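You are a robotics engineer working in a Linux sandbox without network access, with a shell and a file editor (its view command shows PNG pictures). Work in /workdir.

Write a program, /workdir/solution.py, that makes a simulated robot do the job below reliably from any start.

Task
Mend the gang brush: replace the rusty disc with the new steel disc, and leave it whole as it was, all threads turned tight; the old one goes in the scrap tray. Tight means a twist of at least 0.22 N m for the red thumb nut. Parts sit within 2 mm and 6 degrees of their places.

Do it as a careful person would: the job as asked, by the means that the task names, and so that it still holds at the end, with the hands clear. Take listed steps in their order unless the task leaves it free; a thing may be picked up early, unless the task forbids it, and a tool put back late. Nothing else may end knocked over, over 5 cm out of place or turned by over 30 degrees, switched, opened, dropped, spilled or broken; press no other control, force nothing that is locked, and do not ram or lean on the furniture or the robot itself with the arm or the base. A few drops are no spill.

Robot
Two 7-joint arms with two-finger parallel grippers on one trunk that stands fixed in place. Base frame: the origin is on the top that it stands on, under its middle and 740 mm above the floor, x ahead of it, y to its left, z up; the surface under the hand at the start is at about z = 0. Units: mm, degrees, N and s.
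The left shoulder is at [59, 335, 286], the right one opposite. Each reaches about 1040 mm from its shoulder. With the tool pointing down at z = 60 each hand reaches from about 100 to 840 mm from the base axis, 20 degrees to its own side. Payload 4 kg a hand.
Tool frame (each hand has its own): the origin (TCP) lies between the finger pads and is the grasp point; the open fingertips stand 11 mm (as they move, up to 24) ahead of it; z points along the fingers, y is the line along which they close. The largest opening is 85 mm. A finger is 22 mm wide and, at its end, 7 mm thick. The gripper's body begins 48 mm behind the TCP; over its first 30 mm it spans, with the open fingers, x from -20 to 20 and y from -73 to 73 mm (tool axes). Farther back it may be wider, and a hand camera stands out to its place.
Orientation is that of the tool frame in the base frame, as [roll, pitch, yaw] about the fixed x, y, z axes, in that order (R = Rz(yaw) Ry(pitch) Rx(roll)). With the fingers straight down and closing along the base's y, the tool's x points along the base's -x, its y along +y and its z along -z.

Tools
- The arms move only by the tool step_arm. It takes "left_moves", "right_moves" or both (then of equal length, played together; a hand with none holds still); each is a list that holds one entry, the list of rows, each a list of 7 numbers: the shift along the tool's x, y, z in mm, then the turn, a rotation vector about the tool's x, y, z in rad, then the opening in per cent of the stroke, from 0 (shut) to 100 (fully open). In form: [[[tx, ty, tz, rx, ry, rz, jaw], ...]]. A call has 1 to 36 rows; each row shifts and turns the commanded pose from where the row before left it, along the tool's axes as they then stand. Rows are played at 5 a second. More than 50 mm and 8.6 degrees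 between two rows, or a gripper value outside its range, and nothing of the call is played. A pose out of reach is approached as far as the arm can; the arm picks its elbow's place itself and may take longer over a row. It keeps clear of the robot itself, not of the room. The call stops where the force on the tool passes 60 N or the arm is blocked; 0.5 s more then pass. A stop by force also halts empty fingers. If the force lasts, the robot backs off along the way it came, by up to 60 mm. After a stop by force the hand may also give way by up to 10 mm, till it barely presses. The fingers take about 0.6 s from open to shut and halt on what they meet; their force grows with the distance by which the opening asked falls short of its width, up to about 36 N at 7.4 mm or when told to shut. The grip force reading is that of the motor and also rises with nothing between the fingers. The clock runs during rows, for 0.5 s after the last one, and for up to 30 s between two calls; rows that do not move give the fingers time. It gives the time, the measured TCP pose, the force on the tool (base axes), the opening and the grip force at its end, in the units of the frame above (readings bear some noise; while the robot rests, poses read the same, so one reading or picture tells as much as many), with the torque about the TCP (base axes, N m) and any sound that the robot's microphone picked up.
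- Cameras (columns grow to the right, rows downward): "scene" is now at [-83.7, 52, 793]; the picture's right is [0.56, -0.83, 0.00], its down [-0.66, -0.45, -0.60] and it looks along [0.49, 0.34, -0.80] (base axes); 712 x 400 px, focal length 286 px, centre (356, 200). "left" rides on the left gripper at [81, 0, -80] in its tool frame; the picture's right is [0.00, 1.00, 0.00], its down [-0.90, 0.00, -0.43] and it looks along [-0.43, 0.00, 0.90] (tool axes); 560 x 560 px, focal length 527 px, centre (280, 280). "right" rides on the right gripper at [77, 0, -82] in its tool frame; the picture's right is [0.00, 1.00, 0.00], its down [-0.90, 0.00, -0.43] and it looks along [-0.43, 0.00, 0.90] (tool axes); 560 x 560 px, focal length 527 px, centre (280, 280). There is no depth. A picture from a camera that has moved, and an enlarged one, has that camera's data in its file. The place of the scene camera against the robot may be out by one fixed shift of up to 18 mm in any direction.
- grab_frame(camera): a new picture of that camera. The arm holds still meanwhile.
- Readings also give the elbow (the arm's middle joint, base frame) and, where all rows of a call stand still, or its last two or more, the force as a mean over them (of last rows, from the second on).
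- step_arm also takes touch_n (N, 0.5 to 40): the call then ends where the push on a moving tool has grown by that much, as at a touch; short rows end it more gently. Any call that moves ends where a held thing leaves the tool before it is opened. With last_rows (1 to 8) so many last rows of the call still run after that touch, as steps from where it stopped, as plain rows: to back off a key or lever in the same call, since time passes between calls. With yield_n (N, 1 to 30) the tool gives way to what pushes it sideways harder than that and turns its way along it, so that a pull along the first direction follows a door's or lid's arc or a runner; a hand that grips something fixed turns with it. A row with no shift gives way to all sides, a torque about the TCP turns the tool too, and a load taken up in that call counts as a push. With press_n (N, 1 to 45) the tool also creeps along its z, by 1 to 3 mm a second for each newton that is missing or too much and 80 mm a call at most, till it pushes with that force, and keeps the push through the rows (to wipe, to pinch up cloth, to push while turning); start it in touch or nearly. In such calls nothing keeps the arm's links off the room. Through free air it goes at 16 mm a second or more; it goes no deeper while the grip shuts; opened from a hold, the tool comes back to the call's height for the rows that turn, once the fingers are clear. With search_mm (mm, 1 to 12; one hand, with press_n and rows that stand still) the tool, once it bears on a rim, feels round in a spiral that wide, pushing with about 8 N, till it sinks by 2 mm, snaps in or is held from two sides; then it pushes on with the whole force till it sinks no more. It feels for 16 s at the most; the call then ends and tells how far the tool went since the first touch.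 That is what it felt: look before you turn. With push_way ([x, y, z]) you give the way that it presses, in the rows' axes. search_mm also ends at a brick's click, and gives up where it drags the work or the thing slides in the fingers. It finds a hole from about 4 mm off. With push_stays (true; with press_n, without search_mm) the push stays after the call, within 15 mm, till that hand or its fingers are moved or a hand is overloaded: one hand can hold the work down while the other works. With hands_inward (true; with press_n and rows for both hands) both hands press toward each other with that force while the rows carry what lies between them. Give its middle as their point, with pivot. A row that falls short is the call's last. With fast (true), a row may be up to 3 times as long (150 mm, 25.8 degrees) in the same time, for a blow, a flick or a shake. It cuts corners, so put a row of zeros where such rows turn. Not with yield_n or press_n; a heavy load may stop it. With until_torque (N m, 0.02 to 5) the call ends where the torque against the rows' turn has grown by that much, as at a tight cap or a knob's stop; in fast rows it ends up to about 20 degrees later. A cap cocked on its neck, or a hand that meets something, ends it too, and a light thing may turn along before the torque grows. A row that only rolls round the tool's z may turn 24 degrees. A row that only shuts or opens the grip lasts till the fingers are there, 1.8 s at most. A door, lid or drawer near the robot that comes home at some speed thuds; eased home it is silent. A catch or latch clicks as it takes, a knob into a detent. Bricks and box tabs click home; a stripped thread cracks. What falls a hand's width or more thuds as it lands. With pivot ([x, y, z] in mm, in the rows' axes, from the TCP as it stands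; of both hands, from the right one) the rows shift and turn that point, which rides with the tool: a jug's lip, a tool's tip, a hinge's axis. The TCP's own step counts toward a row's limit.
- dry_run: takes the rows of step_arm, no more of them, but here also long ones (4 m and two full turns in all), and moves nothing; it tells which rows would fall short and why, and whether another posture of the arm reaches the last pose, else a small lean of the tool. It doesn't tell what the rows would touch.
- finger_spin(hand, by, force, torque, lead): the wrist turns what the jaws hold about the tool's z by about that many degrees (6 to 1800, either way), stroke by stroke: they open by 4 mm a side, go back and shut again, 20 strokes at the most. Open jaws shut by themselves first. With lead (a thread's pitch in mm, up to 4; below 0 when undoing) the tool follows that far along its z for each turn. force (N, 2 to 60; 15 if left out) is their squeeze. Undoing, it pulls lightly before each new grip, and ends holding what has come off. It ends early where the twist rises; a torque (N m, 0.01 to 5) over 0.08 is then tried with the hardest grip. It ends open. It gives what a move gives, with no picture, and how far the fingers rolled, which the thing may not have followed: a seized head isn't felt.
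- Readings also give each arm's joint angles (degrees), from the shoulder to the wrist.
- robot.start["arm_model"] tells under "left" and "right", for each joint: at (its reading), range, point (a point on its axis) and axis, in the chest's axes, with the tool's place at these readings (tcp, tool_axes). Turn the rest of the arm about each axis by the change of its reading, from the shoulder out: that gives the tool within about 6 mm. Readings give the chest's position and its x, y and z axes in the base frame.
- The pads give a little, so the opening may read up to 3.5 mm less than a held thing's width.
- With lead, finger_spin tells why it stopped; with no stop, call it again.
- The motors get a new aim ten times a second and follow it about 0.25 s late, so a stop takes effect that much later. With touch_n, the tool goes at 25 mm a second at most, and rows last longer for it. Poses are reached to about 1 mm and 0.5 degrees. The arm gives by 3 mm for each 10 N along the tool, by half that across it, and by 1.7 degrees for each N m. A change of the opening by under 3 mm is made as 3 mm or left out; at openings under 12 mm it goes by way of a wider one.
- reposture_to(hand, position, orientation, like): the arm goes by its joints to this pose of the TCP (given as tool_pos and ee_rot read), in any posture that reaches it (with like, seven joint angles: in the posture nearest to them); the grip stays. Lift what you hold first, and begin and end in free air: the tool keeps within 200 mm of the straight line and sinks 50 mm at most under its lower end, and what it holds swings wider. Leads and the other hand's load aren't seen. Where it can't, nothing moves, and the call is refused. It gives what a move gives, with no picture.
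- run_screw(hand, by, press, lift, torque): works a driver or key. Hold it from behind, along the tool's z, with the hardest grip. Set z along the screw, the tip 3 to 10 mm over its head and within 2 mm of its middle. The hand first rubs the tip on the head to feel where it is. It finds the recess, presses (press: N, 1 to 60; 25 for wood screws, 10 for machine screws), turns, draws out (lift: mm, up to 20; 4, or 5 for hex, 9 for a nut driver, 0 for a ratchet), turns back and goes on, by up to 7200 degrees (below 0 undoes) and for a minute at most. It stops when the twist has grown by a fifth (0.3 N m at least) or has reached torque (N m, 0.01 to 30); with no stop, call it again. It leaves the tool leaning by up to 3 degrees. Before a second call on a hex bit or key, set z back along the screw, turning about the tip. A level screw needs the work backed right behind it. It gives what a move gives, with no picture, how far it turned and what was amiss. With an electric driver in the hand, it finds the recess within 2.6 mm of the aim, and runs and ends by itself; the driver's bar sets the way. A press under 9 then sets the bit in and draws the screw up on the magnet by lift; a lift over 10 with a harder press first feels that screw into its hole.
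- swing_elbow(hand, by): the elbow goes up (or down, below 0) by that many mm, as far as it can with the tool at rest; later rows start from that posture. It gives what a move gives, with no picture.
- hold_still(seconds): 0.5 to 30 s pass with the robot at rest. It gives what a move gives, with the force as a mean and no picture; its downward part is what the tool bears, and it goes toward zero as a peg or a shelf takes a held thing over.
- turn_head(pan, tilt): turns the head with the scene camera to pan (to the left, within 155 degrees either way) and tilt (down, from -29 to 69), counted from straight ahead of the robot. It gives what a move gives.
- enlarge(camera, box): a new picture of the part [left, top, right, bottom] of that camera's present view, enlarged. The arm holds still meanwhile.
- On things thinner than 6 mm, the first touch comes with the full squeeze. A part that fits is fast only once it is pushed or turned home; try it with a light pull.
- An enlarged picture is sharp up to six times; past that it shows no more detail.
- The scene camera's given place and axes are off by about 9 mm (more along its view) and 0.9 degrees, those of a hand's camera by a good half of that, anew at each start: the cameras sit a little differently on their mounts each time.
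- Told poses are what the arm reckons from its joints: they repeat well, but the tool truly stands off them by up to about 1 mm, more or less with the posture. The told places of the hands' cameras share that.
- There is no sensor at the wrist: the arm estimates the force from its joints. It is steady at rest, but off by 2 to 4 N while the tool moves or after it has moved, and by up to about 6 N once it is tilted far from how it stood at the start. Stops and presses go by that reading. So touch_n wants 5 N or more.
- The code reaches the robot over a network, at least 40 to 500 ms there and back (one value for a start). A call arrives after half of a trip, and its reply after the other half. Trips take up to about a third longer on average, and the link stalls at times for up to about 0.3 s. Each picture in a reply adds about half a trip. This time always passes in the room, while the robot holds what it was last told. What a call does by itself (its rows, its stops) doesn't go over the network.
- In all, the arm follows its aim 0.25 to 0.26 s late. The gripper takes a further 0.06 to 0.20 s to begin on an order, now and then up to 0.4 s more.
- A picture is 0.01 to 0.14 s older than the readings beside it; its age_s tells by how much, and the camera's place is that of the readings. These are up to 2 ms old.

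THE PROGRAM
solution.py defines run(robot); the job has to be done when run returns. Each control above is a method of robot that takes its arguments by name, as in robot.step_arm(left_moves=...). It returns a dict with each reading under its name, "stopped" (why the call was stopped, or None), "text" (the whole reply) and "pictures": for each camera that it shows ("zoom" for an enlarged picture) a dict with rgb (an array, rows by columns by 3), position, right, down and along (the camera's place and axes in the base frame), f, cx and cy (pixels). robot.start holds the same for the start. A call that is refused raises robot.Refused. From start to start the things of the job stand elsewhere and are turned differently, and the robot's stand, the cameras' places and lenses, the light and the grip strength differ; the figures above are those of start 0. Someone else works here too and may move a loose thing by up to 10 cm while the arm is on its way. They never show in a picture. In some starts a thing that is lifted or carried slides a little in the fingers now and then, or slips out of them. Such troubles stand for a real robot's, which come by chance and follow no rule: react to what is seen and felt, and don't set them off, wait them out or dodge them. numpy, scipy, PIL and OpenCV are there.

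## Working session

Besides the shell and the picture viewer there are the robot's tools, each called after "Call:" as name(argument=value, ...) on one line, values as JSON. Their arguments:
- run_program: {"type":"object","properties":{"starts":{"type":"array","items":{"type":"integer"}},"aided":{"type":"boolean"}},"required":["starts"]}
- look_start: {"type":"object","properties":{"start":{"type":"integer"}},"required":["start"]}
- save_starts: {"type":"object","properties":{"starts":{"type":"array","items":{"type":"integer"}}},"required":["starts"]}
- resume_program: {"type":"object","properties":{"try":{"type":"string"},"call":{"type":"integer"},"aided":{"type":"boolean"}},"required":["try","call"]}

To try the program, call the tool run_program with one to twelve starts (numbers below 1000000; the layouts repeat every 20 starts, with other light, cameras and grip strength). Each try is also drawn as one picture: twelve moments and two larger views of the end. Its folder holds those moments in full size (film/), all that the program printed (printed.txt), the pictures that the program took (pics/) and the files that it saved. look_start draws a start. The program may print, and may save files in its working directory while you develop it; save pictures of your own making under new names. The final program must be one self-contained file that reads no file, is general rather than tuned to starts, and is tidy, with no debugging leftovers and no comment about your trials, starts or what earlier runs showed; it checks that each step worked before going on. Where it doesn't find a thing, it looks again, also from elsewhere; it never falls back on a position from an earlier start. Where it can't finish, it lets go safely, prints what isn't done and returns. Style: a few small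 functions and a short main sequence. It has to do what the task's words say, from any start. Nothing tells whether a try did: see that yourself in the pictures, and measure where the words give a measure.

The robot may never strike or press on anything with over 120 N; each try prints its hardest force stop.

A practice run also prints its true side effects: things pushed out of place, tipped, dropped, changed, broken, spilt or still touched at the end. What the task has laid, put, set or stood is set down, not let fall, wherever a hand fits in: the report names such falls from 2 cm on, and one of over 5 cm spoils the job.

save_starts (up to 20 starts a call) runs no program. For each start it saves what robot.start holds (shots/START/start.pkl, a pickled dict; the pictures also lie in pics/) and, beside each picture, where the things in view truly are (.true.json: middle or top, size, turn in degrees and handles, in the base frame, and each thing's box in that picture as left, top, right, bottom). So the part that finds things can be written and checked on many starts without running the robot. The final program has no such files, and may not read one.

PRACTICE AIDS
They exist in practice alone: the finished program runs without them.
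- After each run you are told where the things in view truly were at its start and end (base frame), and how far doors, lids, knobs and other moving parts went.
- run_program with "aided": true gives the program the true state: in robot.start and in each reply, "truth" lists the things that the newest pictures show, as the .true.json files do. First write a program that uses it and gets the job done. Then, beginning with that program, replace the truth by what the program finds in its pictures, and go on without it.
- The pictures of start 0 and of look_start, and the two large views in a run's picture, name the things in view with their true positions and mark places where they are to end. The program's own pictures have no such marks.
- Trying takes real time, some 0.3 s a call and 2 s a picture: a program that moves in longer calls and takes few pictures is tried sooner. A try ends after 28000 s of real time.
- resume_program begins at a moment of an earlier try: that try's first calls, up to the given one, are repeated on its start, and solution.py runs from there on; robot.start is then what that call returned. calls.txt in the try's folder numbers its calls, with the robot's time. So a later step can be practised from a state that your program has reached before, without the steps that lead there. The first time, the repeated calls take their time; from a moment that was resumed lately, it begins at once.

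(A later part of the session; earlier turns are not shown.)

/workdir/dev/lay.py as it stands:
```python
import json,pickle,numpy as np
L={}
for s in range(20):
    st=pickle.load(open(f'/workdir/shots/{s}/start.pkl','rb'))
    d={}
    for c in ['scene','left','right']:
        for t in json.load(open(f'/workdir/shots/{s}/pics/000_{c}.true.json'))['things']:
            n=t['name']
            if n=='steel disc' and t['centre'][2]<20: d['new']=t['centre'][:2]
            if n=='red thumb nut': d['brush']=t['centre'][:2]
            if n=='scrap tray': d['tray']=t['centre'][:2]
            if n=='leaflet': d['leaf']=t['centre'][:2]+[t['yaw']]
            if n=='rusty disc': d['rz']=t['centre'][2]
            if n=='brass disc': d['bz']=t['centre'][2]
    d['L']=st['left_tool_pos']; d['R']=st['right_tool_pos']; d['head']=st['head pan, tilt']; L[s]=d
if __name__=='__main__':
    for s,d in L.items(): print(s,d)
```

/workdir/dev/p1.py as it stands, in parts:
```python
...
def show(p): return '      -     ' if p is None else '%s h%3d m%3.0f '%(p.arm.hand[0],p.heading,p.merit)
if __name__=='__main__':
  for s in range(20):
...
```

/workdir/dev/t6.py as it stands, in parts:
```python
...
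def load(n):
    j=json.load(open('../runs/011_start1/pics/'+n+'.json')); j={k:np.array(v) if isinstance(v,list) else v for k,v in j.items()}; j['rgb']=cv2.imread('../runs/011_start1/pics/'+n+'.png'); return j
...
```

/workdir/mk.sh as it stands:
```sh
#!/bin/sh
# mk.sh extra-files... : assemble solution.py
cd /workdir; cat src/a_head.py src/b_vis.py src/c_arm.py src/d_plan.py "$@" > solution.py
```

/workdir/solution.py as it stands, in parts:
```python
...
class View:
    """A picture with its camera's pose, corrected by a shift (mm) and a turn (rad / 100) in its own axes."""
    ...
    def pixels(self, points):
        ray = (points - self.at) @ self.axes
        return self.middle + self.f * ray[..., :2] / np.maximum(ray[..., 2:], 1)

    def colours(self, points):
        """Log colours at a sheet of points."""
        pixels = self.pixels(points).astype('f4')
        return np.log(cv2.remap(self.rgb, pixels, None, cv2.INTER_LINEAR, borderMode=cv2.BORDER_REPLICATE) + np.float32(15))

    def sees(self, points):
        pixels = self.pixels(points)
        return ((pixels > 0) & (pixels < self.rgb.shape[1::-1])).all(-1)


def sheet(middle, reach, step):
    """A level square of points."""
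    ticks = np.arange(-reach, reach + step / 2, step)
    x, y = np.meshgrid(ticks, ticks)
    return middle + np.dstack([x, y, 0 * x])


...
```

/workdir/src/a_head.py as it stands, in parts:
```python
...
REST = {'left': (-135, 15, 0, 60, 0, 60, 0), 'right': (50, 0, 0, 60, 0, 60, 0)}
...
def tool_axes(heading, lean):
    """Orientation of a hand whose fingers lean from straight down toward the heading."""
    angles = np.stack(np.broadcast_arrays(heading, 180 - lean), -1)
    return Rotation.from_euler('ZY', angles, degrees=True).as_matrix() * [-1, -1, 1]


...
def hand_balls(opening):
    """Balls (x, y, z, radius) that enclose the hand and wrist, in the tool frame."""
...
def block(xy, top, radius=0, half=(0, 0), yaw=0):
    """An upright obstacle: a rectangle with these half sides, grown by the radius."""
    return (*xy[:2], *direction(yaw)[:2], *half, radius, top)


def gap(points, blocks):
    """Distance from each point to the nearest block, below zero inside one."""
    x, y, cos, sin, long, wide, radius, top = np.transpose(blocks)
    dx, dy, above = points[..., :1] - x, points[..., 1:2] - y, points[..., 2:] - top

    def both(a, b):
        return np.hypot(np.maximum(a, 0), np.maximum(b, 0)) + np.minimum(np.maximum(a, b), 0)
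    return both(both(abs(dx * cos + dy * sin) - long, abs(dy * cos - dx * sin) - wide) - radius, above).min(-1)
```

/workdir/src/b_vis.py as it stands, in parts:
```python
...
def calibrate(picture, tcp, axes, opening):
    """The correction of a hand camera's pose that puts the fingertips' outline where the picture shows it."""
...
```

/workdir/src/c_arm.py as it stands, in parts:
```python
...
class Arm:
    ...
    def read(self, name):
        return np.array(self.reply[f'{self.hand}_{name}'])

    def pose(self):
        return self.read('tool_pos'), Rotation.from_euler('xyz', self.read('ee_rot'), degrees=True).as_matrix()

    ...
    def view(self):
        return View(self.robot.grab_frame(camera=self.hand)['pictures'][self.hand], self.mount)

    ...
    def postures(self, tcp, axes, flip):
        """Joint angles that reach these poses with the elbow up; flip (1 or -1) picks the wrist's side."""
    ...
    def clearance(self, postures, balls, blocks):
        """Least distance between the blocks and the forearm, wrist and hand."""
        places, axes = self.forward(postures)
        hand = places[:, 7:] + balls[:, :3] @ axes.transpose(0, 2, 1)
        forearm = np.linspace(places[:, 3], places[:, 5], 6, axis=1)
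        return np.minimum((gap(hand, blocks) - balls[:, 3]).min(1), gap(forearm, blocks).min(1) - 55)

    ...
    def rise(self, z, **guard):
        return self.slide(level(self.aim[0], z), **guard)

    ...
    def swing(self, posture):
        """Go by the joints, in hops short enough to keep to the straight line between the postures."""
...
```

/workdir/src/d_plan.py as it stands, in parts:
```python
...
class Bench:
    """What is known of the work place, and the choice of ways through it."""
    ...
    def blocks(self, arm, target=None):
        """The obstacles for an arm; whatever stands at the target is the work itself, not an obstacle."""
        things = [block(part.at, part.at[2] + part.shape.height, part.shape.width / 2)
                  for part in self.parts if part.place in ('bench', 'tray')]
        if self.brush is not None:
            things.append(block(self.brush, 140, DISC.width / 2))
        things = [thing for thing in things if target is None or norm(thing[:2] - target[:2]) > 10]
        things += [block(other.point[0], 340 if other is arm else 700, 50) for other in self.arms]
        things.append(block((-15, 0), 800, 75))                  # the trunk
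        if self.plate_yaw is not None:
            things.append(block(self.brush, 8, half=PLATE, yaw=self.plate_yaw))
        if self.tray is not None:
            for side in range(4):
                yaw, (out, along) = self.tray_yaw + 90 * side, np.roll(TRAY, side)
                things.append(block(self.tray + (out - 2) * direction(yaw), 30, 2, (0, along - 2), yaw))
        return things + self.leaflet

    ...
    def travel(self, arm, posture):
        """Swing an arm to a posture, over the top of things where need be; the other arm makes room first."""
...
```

View /tmp/m.png

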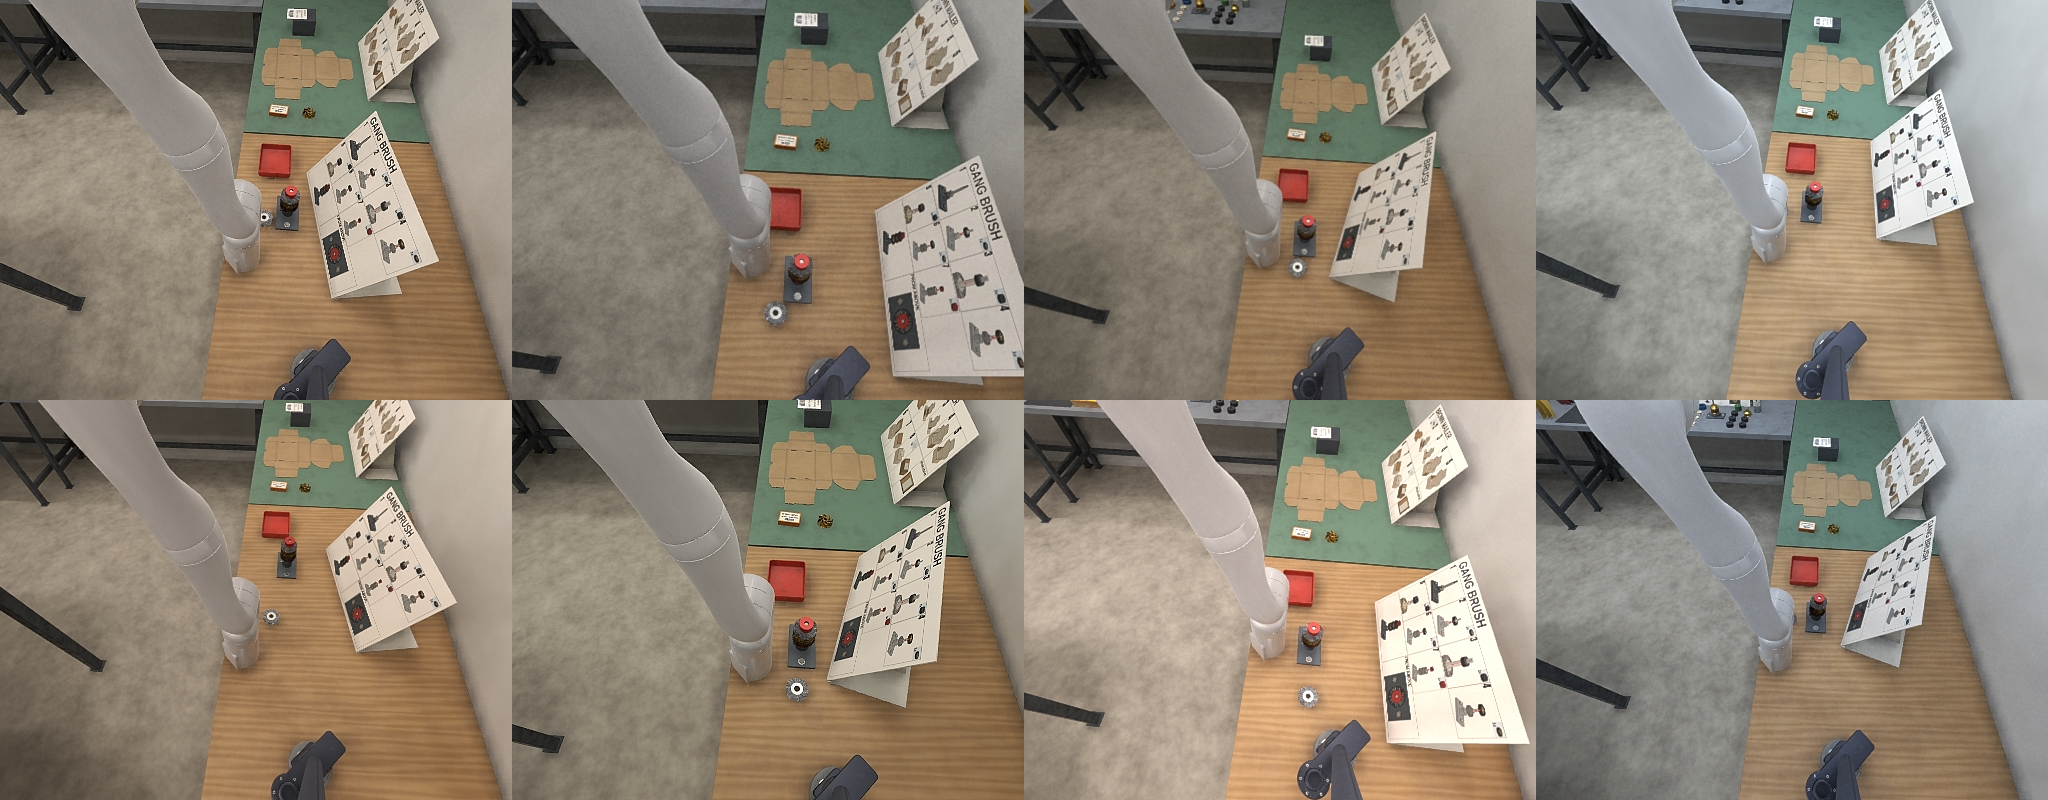

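View /workdir/runs/014_start0/film.png

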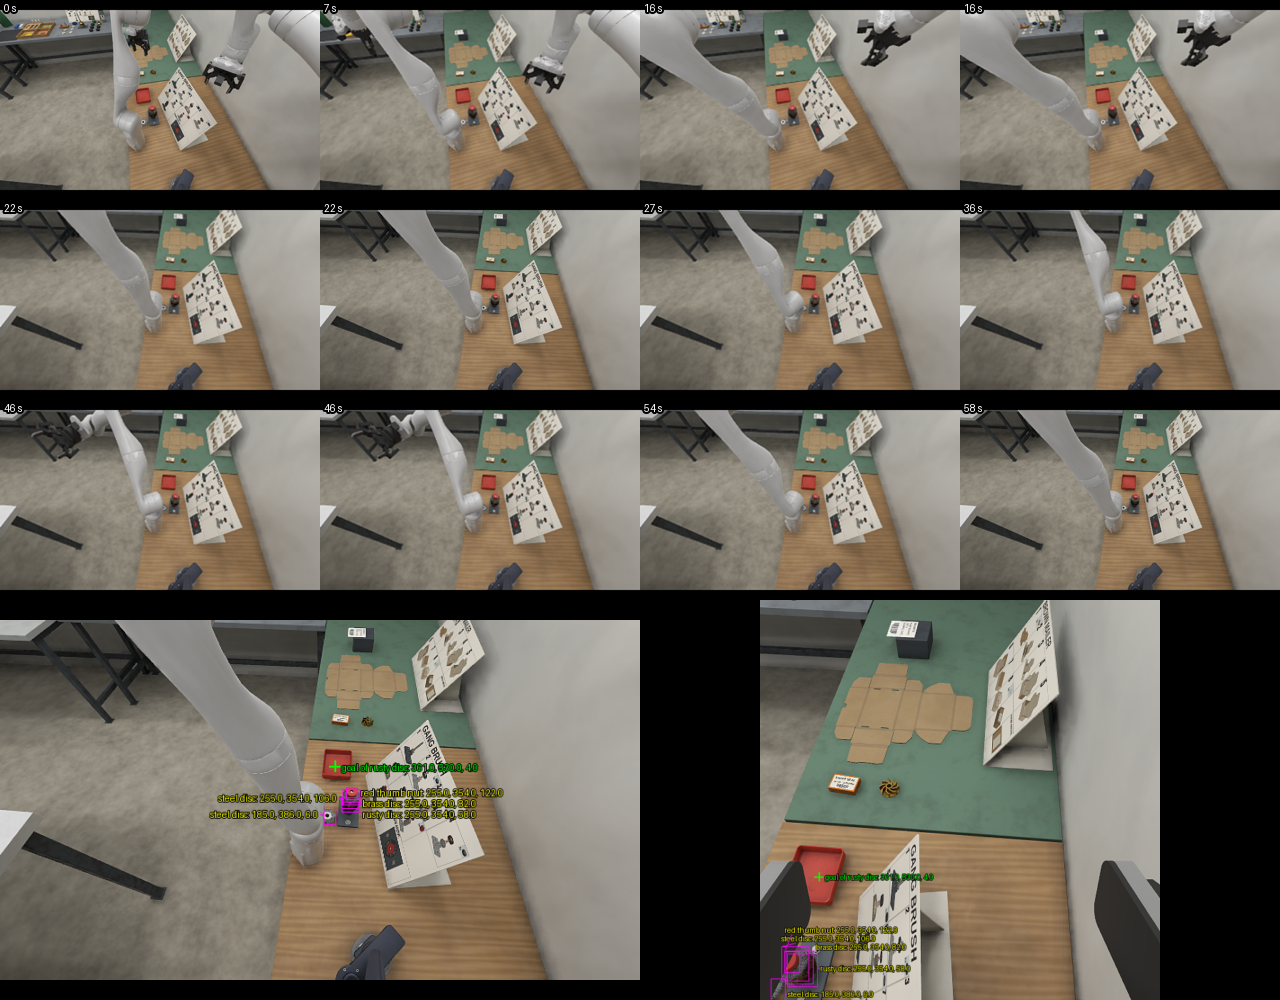

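```bash
cd /workdir; cat > dev/g2.py <<'E'
def run(robot):
    b=Bench(robot)
    for a in b.arms:
        a.mount=calibrate(robot.start['pictures'][a.hand],*a.pose(),a.read('opening'))
        if a.pose()[0][2]<340: a.rise(340)
    a=b.arms[1]; a.swing(np.array(REST['left'])); a=b.arms[0]
    import pickle; V=[]
    for p,hd,ln in (((330,20,420),180,70),((330,20,420),180,95),((60,-230,330),110,60)):
        R=tool_axes(hd,ln); qs=[a.postures(np.array([p],float),R[None],f)[0] for f in (1,-1)]
        qs=[q for q in qs if (q>a.range[:,0]).all() and (q<a.range[:,1]).all()]
        if not qs: print('no',p); continue
        q=min(qs,key=lambda q:abs(q-a.read('joint angles')).max())
        try: a.swing(q); v=a.view(); V.append(v.__dict__)
        except Setback as e: print(e,q)
    pickle.dump(V,open('g2.pkl','wb'))
E
./mk.sh dev/g2.py
```

```text
(no output)
```

Call:
run_program(starts=[2], aided=true)

```text
start 2: the program ran to its end; ended at 16 s after 5 calls; force stops 0; side effects: none; picture: runs/015_start2/film.png
truly, at the start (base frame, mm): steel disc middle [187.0, 400.0, 6.0], turned 102.0 degrees; brass disc middle [325.0, 424.0, 82.0], turned -135.0 degrees; steel disc middle [325.0, 424.0, 106.0], turned -135.0 degrees; red thumb nut middle [325.0, 424.0, 122.0], turned -135.0 degrees; rusty disc middle [325.0, 424.0, 58.0], turned -135.0 degrees; scrap top [431.0, 601.0, 4.0], turned -135.0 degrees; leaflet middle [587.0, 259.0, 133.0], turned -119.0 degrees; scrap tray middle [431.0, 601.0, 15.0], turned -135.0 degrees
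truly, at the end (base frame, mm): steel disc middle [187.0, 400.0, 6.0], turned 102.0 degrees; brass disc middle [325.0, 424.0, 82.0], turned -135.0 degrees; steel disc middle [325.0, 424.0, 106.0], turned -135.0 degrees; red thumb nut middle [325.0, 424.0, 122.0], turned -135.0 degrees; rusty disc middle [325.0, 424.0, 58.0], turned -135.0 degrees; scrap top [431.0, 601.0, 4.0], turned -135.0 degrees
no (330, 20, 420)
no (330, 20, 420)
stopped (right hand): the arm was blocked (forearm on something outside); the commanded pose is now the measured one [-58.92795176  -6.56752123   0.         140.71722502  -9.92094868
 105.15924082 171.7893109 ]
```

```bash
cd /workdir; python - <<'E'
import solution as S,pickle,cv2,numpy as np
V=pickle.load(open('runs/015_start2/g2.pkl','rb')); ims=[]
for d in V:
    v=S.View.__new__(S.View); v.__dict__=d; im=cv2.resize(v.rgb[...,::-1],None,fx=1.5,fy=1.5)
    for z in range(0,700,100):
        for t in np.linspace(0,6.28,50):
            q=v.pixels(np.array([50*np.cos(t),50*np.sin(t),z]))*1.5; cv2.circle(im,tuple(np.round(q).astype(int)),1,(0,255,255),-1)
    ims.append(im)
cv2.imwrite('/tmp/m.png',np.hstack(ims))
E
```

```text
Traceback (most recent call last):
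  File "<stdin>", line 9, in <module>
ValueError: need at least one array to concatenate
```

View /tmp/m.png

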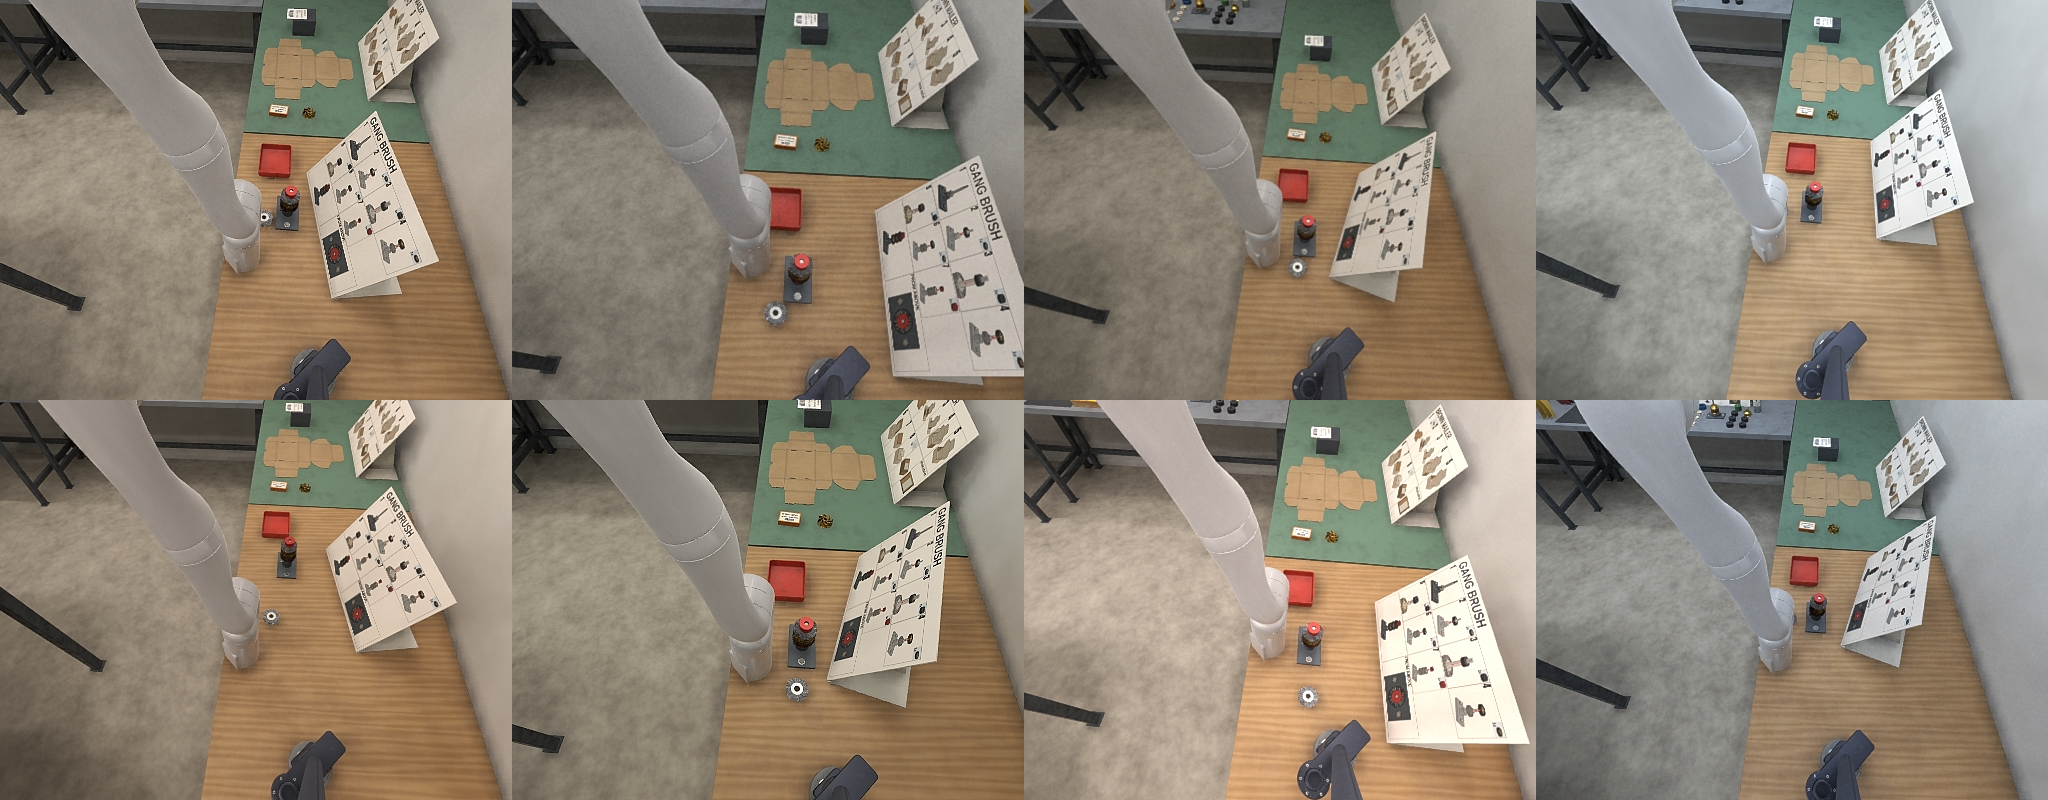

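```bash
cd /workdir; python - <<'E'
import re
s=open('src/d_plan.py').read()
s=s.replace("""        things.append(block((-15, 0), 800, 75))                  # the trunk
""","""        things += FIXTURES
""")
open('src/d_plan.py','w').write(s)
s=open('src/a_head.py').read()
s=s.replace('''def gap(points, blocks):''','''FIXTURES = [block((-15, 0), 800, 60), block((380, -380), 2000, half=(2000, 100), yaw=45)]    # trunk, wall


def gap(points, blocks):''')
open('src/a_head.py','w').write(s)
E
cat > dev/g2.py <<'E'
def run(robot):
    b=Bench(robot)
    for a in b.arms:
        a.mount=calibrate(robot.start['pictures'][a.hand],*a.pose(),a.read('opening'))
        if a.pose()[0][2]<340: a.rise(340)
    import pickle; V=[]
    a=b.arms[1]
    for p,ln in (((150,170,400),50),((150,170,400),75),((150,170,560),75),((200,100,400),60)):
        best=[]
        for hd in range(190,260,10):
          for a in b.arms:
            R=tool_axes(hd,ln); qs=[a.postures(np.array([p],float),R[None],f)[0] for f in (1,-1)]
            qs=[q for q in qs if (q>a.range[:,0]+3).all() and (q<a.range[:,1]-3).all() and a.clearance(q[None],hand_balls(85),b.blocks(a))[0]>20]
            best+=[(abs(q-a.read('joint angles')).max()+200*(a is not b.arms[0]),q,a) for q in qs]
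        if not best: print('no',p); continue
        _,q,a=min(best,key=lambda x:x[0])
        try: b.travel(a,q); v=a.view(); V.append(v.__dict__)
        except Setback as e: print(e,q)
    pickle.dump(V,open('g2.pkl','wb'))
E
./mk.sh dev/g2.py
```

```text
(no output)
```

Call:
run_program(starts=[2], aided=true)

```text
start 2: the program ran to its end; ended at 30 s after 11 calls; force stops 0; side effects: none; picture: runs/016_start2/film.png
truly, at the start (base frame, mm): steel disc middle [187.0, 400.0, 6.0], turned 102.0 degrees; brass disc middle [325.0, 424.0, 82.0], turned -135.0 degrees; steel disc middle [325.0, 424.0, 106.0], turned -135.0 degrees; red thumb nut middle [325.0, 424.0, 122.0], turned -135.0 degrees; rusty disc middle [325.0, 424.0, 58.0], turned -135.0 degrees; scrap top [431.0, 601.0, 4.0], turned -135.0 degrees; leaflet middle [587.0, 259.0, 133.0], turned -119.0 degrees; scrap tray middle [431.0, 601.0, 15.0], turned -135.0 degrees
truly, at the end (base frame, mm): steel disc middle [187.0, 400.0, 6.0], turned 102.0 degrees; brass disc middle [325.0, 424.0, 82.0], turned -135.0 degrees; steel disc middle [325.0, 424.0, 106.0], turned -135.0 degrees; red thumb nut middle [325.0, 424.0, 122.0], turned -135.0 degrees; rusty disc middle [325.0, 424.0, 58.0], turned -135.0 degrees; scrap top [431.0, 601.0, 4.0], turned -135.0 degrees
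no (150, 170, 560)
```

```bash
cd /workdir; rm /tmp/m.png; python - <<'E'
import solution as S,pickle,cv2,numpy as np
V=pickle.load(open('runs/016_start2/g2.pkl','rb')); ims=[]
for d in V:
    v=S.View.__new__(S.View); v.__dict__=d; im=v.rgb[...,::-1].copy(); print(v.at)
    for z in range(0,700,100):
        for t in np.linspace(0,6.28,50):
            q=v.pixels(np.array([50*np.cos(t),50*np.sin(t),z])); cv2.circle(im,tuple(np.round(q).astype(int)),1,(0,255,255),-1)
    ims.append(im)
cv2.imwrite('/tmp/m.png',np.hstack(ims))
E
```

```text
[153.87564334 181.37628437 500.62654503]
[175.55989466 217.55182292 486.7629984 ]
[213.17007493 126.596111   497.32153206]
```

View /tmp/m.png

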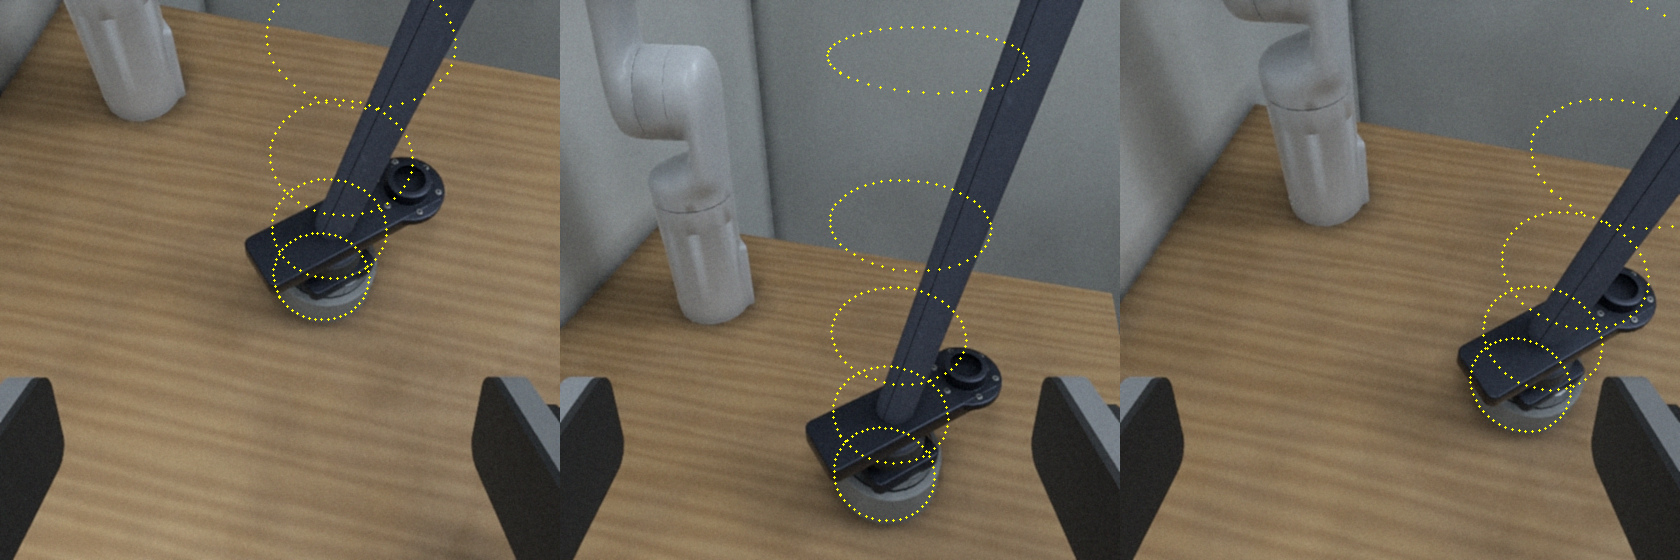

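```bash
cd /workdir; python - <<'E'
s=open('src/a_head.py').read()
a=s.index('FIXTURES = '); b=s.index('def gap(')
s=s[:a]+'''TRUNK = [block((0, 0), 60, 55), block((-33, 0), 90, 15, (92, 18)), block((-25, 0), 350, 22, (25, 0)),
         block((-95, 0), 850, 28, (45, 0))]
WALLS = [block((380, -380), 2000, half=(2000, 100), yaw=45), block((-340, -340), 2000, half=(100, 2000), yaw=45)]


'''+s[b:]
open('src/a_head.py','w').write(s)
s=open('src/d_plan.py').read()
s=s.replace("""        things += FIXTURES
""","").replace("return things + self.leaflet","return things + self.leaflet + TRUNK + WALLS")
open('src/d_plan.py','w').write(s)
s=open('dev/lay.py').read()
s=s.replace("if __name__","L[10]['new']=[161,407]; L[17]['new']=[177,409]\nif __name__")
open('dev/lay.py','w').write(s)
E
cd dev; python p1.py
```

```text
 0 [255. 354.] nut       -      l h 90 m 23  sta r h 50 m 31  l h260 m 28  tray r h 80 m  0  l h150 m 18  new       -      l h270 m  4  0.24
 1 [184. 283.] nut r h 20 m 16        -      sta r h170 m 38  l h100 m 24  tray r h120 m 16  l h140 m 10  new r h180 m 31  l h180 m 23  0.24
 2 [325. 424.] nut       -      l h160 m 37  sta r h120 m 36  l h120 m 34  tray       -      l h140 m 18  new r h130 m 37  l h270 m 24  0.24
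 3 [325. 424.] nut       -      l h110 m 37  sta r h100 m 35  l h110 m 32  tray       -      l h140 m 18  new r h 60 m  6  l h320 m 30  0.23
 4 [184. 283.] nut r h 30 m 16        -      sta r h170 m 38  l h100 m 24  tray r h120 m 16  l h140 m 11  new r h 80 m 30  l h 80 m 21  0.24
 5 [113. 212.] nut r h240 m 23        -      sta r h190 m 38  l h170 m 23  tray r h140 m 19  l h140 m  8  new r h120 m  6  l h 10 m 26  0.21
 6 [184. 283.] nut r h 20 m 16        -      sta r h170 m 38  l h220 m 23  tray r h120 m 15  l h140 m 10  new r h 90 m  7        -      0.17
 7 [184. 283.] nut r h 20 m 16        -      sta r h170 m 38  l h100 m 24  tray r h120 m 16  l h140 m 11  new r h120 m 19  l h 20 m 13  0.18
 8 [184. 283.] nut r h 20 m 17        -      sta r h170 m 38  l h100 m 24  tray r h120 m 16  l h140 m 11  new r h210 m 38  l h190 m 30  0.18
 9 [184. 283.] nut r h 20 m 16        -      sta r h180 m 37  l h100 m 24  tray r h120 m 15  l h140 m 10  new r h190 m 31  l h190 m 12  0.17
10 [255. 354.] nut       -      l h 90 m 23  sta r h140 m 37  l h120 m 29  tray r h 80 m -0  l h140 m 18  new       -      l h270 m 21  0.18
11 [219. 318.] nut r h 80 m 31        -      sta r h160 m 37  l h240 m 27  tray r h100 m 13  l h140 m 16  new r h200 m 38  l h190 m 25  0.21
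12 [396. 495.] nut       -      l h180 m 37  sta r h 80 m 33  l h120 m 37  tray       -      l h140 m 18  new r h150 m 37  l h130 m 25  0.24
13 [255. 354.] nut       -      l h100 m 24  sta r h100 m 36  l h250 m 29  tray r h 80 m -0  l h140 m 19  new       -      l h200 m 14  0.23
14 [184. 283.] nut r h 30 m 16        -      sta r h180 m 30  l h220 m 23  tray r h100 m 13  l h140 m 11  new r h 90 m  5        -      0.20
15 [148. 247.] nut r h250 m  5        -      sta r h180 m 38  l h 80 m 23  tray r h130 m 18  l h140 m 10  new r h180 m 37  l h160 m 26  0.19
16 [255. 354.] nut       -      l h110 m 24  sta r h140 m 37  l h120 m 29  tray r h 80 m  0  l h140 m 18  new r h130 m 34  l h140 m 12  0.14
17 [255. 354.] nut       -      l h140 m 25  sta r h 50 m 31  l h260 m 29  tray r h 80 m  0  l h140 m 19  new       -      l h270 m 24  0.15
18 [325. 424.] nut       -      l h160 m 38  sta r h100 m 35  l h100 m 31  tray       -      l h110 m 15  new r h110 m 36  l h130 m 20  0.11
19 [184. 283.] nut r h 20 m 16        -      sta r h180 m 37  l h220 m 23  tray r h110 m 15  l h140 m 11  new r h190 m 15  l h180 m -3  0.10
```

```bash
cd /workdir; ./mk.sh; cat > dev/v1.py <<'E'
import sys; sys.path.insert(0,'/workdir')
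from solution import *
import pickle,glob
from lay import L
rows=[]
for s in (0,5,6,10,12,14,15,17):
    v=View(pickle.load(open(f'/workdir/runs/014_start{s}/g1.pkl','rb'))['scene'])
    G=sheet(np.array([300,300,0.]),500,2); c=cv2.GaussianBlur(v.colours(G),(0,0),1)
    a=c[...,0]-c[...,1]; b=c[...,1]-c[...,2]; l=c.mean(2)
    near=(abs(norm(G[...,:2],axis=-1)-140)<40)&v.sees(G)
    w=[np.median(x[near]) for x in(a,b,l)]
    print(s,np.round(w,2),[np.percentile(x[near]-m,[5,95]).round(2) for x,m in zip((a,b,l),w)])
    rows.append(np.vstack([np.clip(np.exp(c)-15,0,255)[...,::-1].astype('u1')]+[cv2.applyColorMap(np.clip(128+(x-m)*k,0,255).astype('u1'),cv2.COLORMAP_JET) for x,m,k in zip((a,b),w,(250,250))]))
cv2.imwrite('/tmp/m.png',cv2.resize(np.hstack(rows),None,fx=.5,fy=.5,interpolation=cv2.INTER_AREA))
E
cd dev; python v1.py
```

```text
0 [0.23 0.3  4.9 ] [array([-0.02,  0.02]), array([-0.02,  0.02]), array([-0.1 ,  0.08])]
5 [0.2  0.27 4.88] [array([-0.14,  0.02]), array([-0.21,  0.02]), array([-0.19,  0.09])]
6 [0.22 0.3  4.85] [array([-0.02,  0.02]), array([-0.02,  0.02]), array([-0.14,  0.09])]
10 [0.15 0.23 5.08] [array([-0.01,  0.02]), array([-0.02,  0.03]), array([-0.12,  0.07])]
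12 [0.24 0.32 4.89] [array([-0.02,  0.02]), array([-0.02,  0.02]), array([-0.13,  0.08])]
14 [0.21 0.31 4.87] [array([-0.02,  0.02]), array([-0.02,  0.02]), array([-0.11,  0.08])]
15 [0.24 0.3  5.15] [array([-0.18,  0.02]), array([-0.28,  0.02]), array([-0.16,  0.1 ])]
17 [0.16 0.21 4.92] [array([-0.02,  0.02]), array([-0.02,  0.02]), array([-0.12,  0.08])]
```

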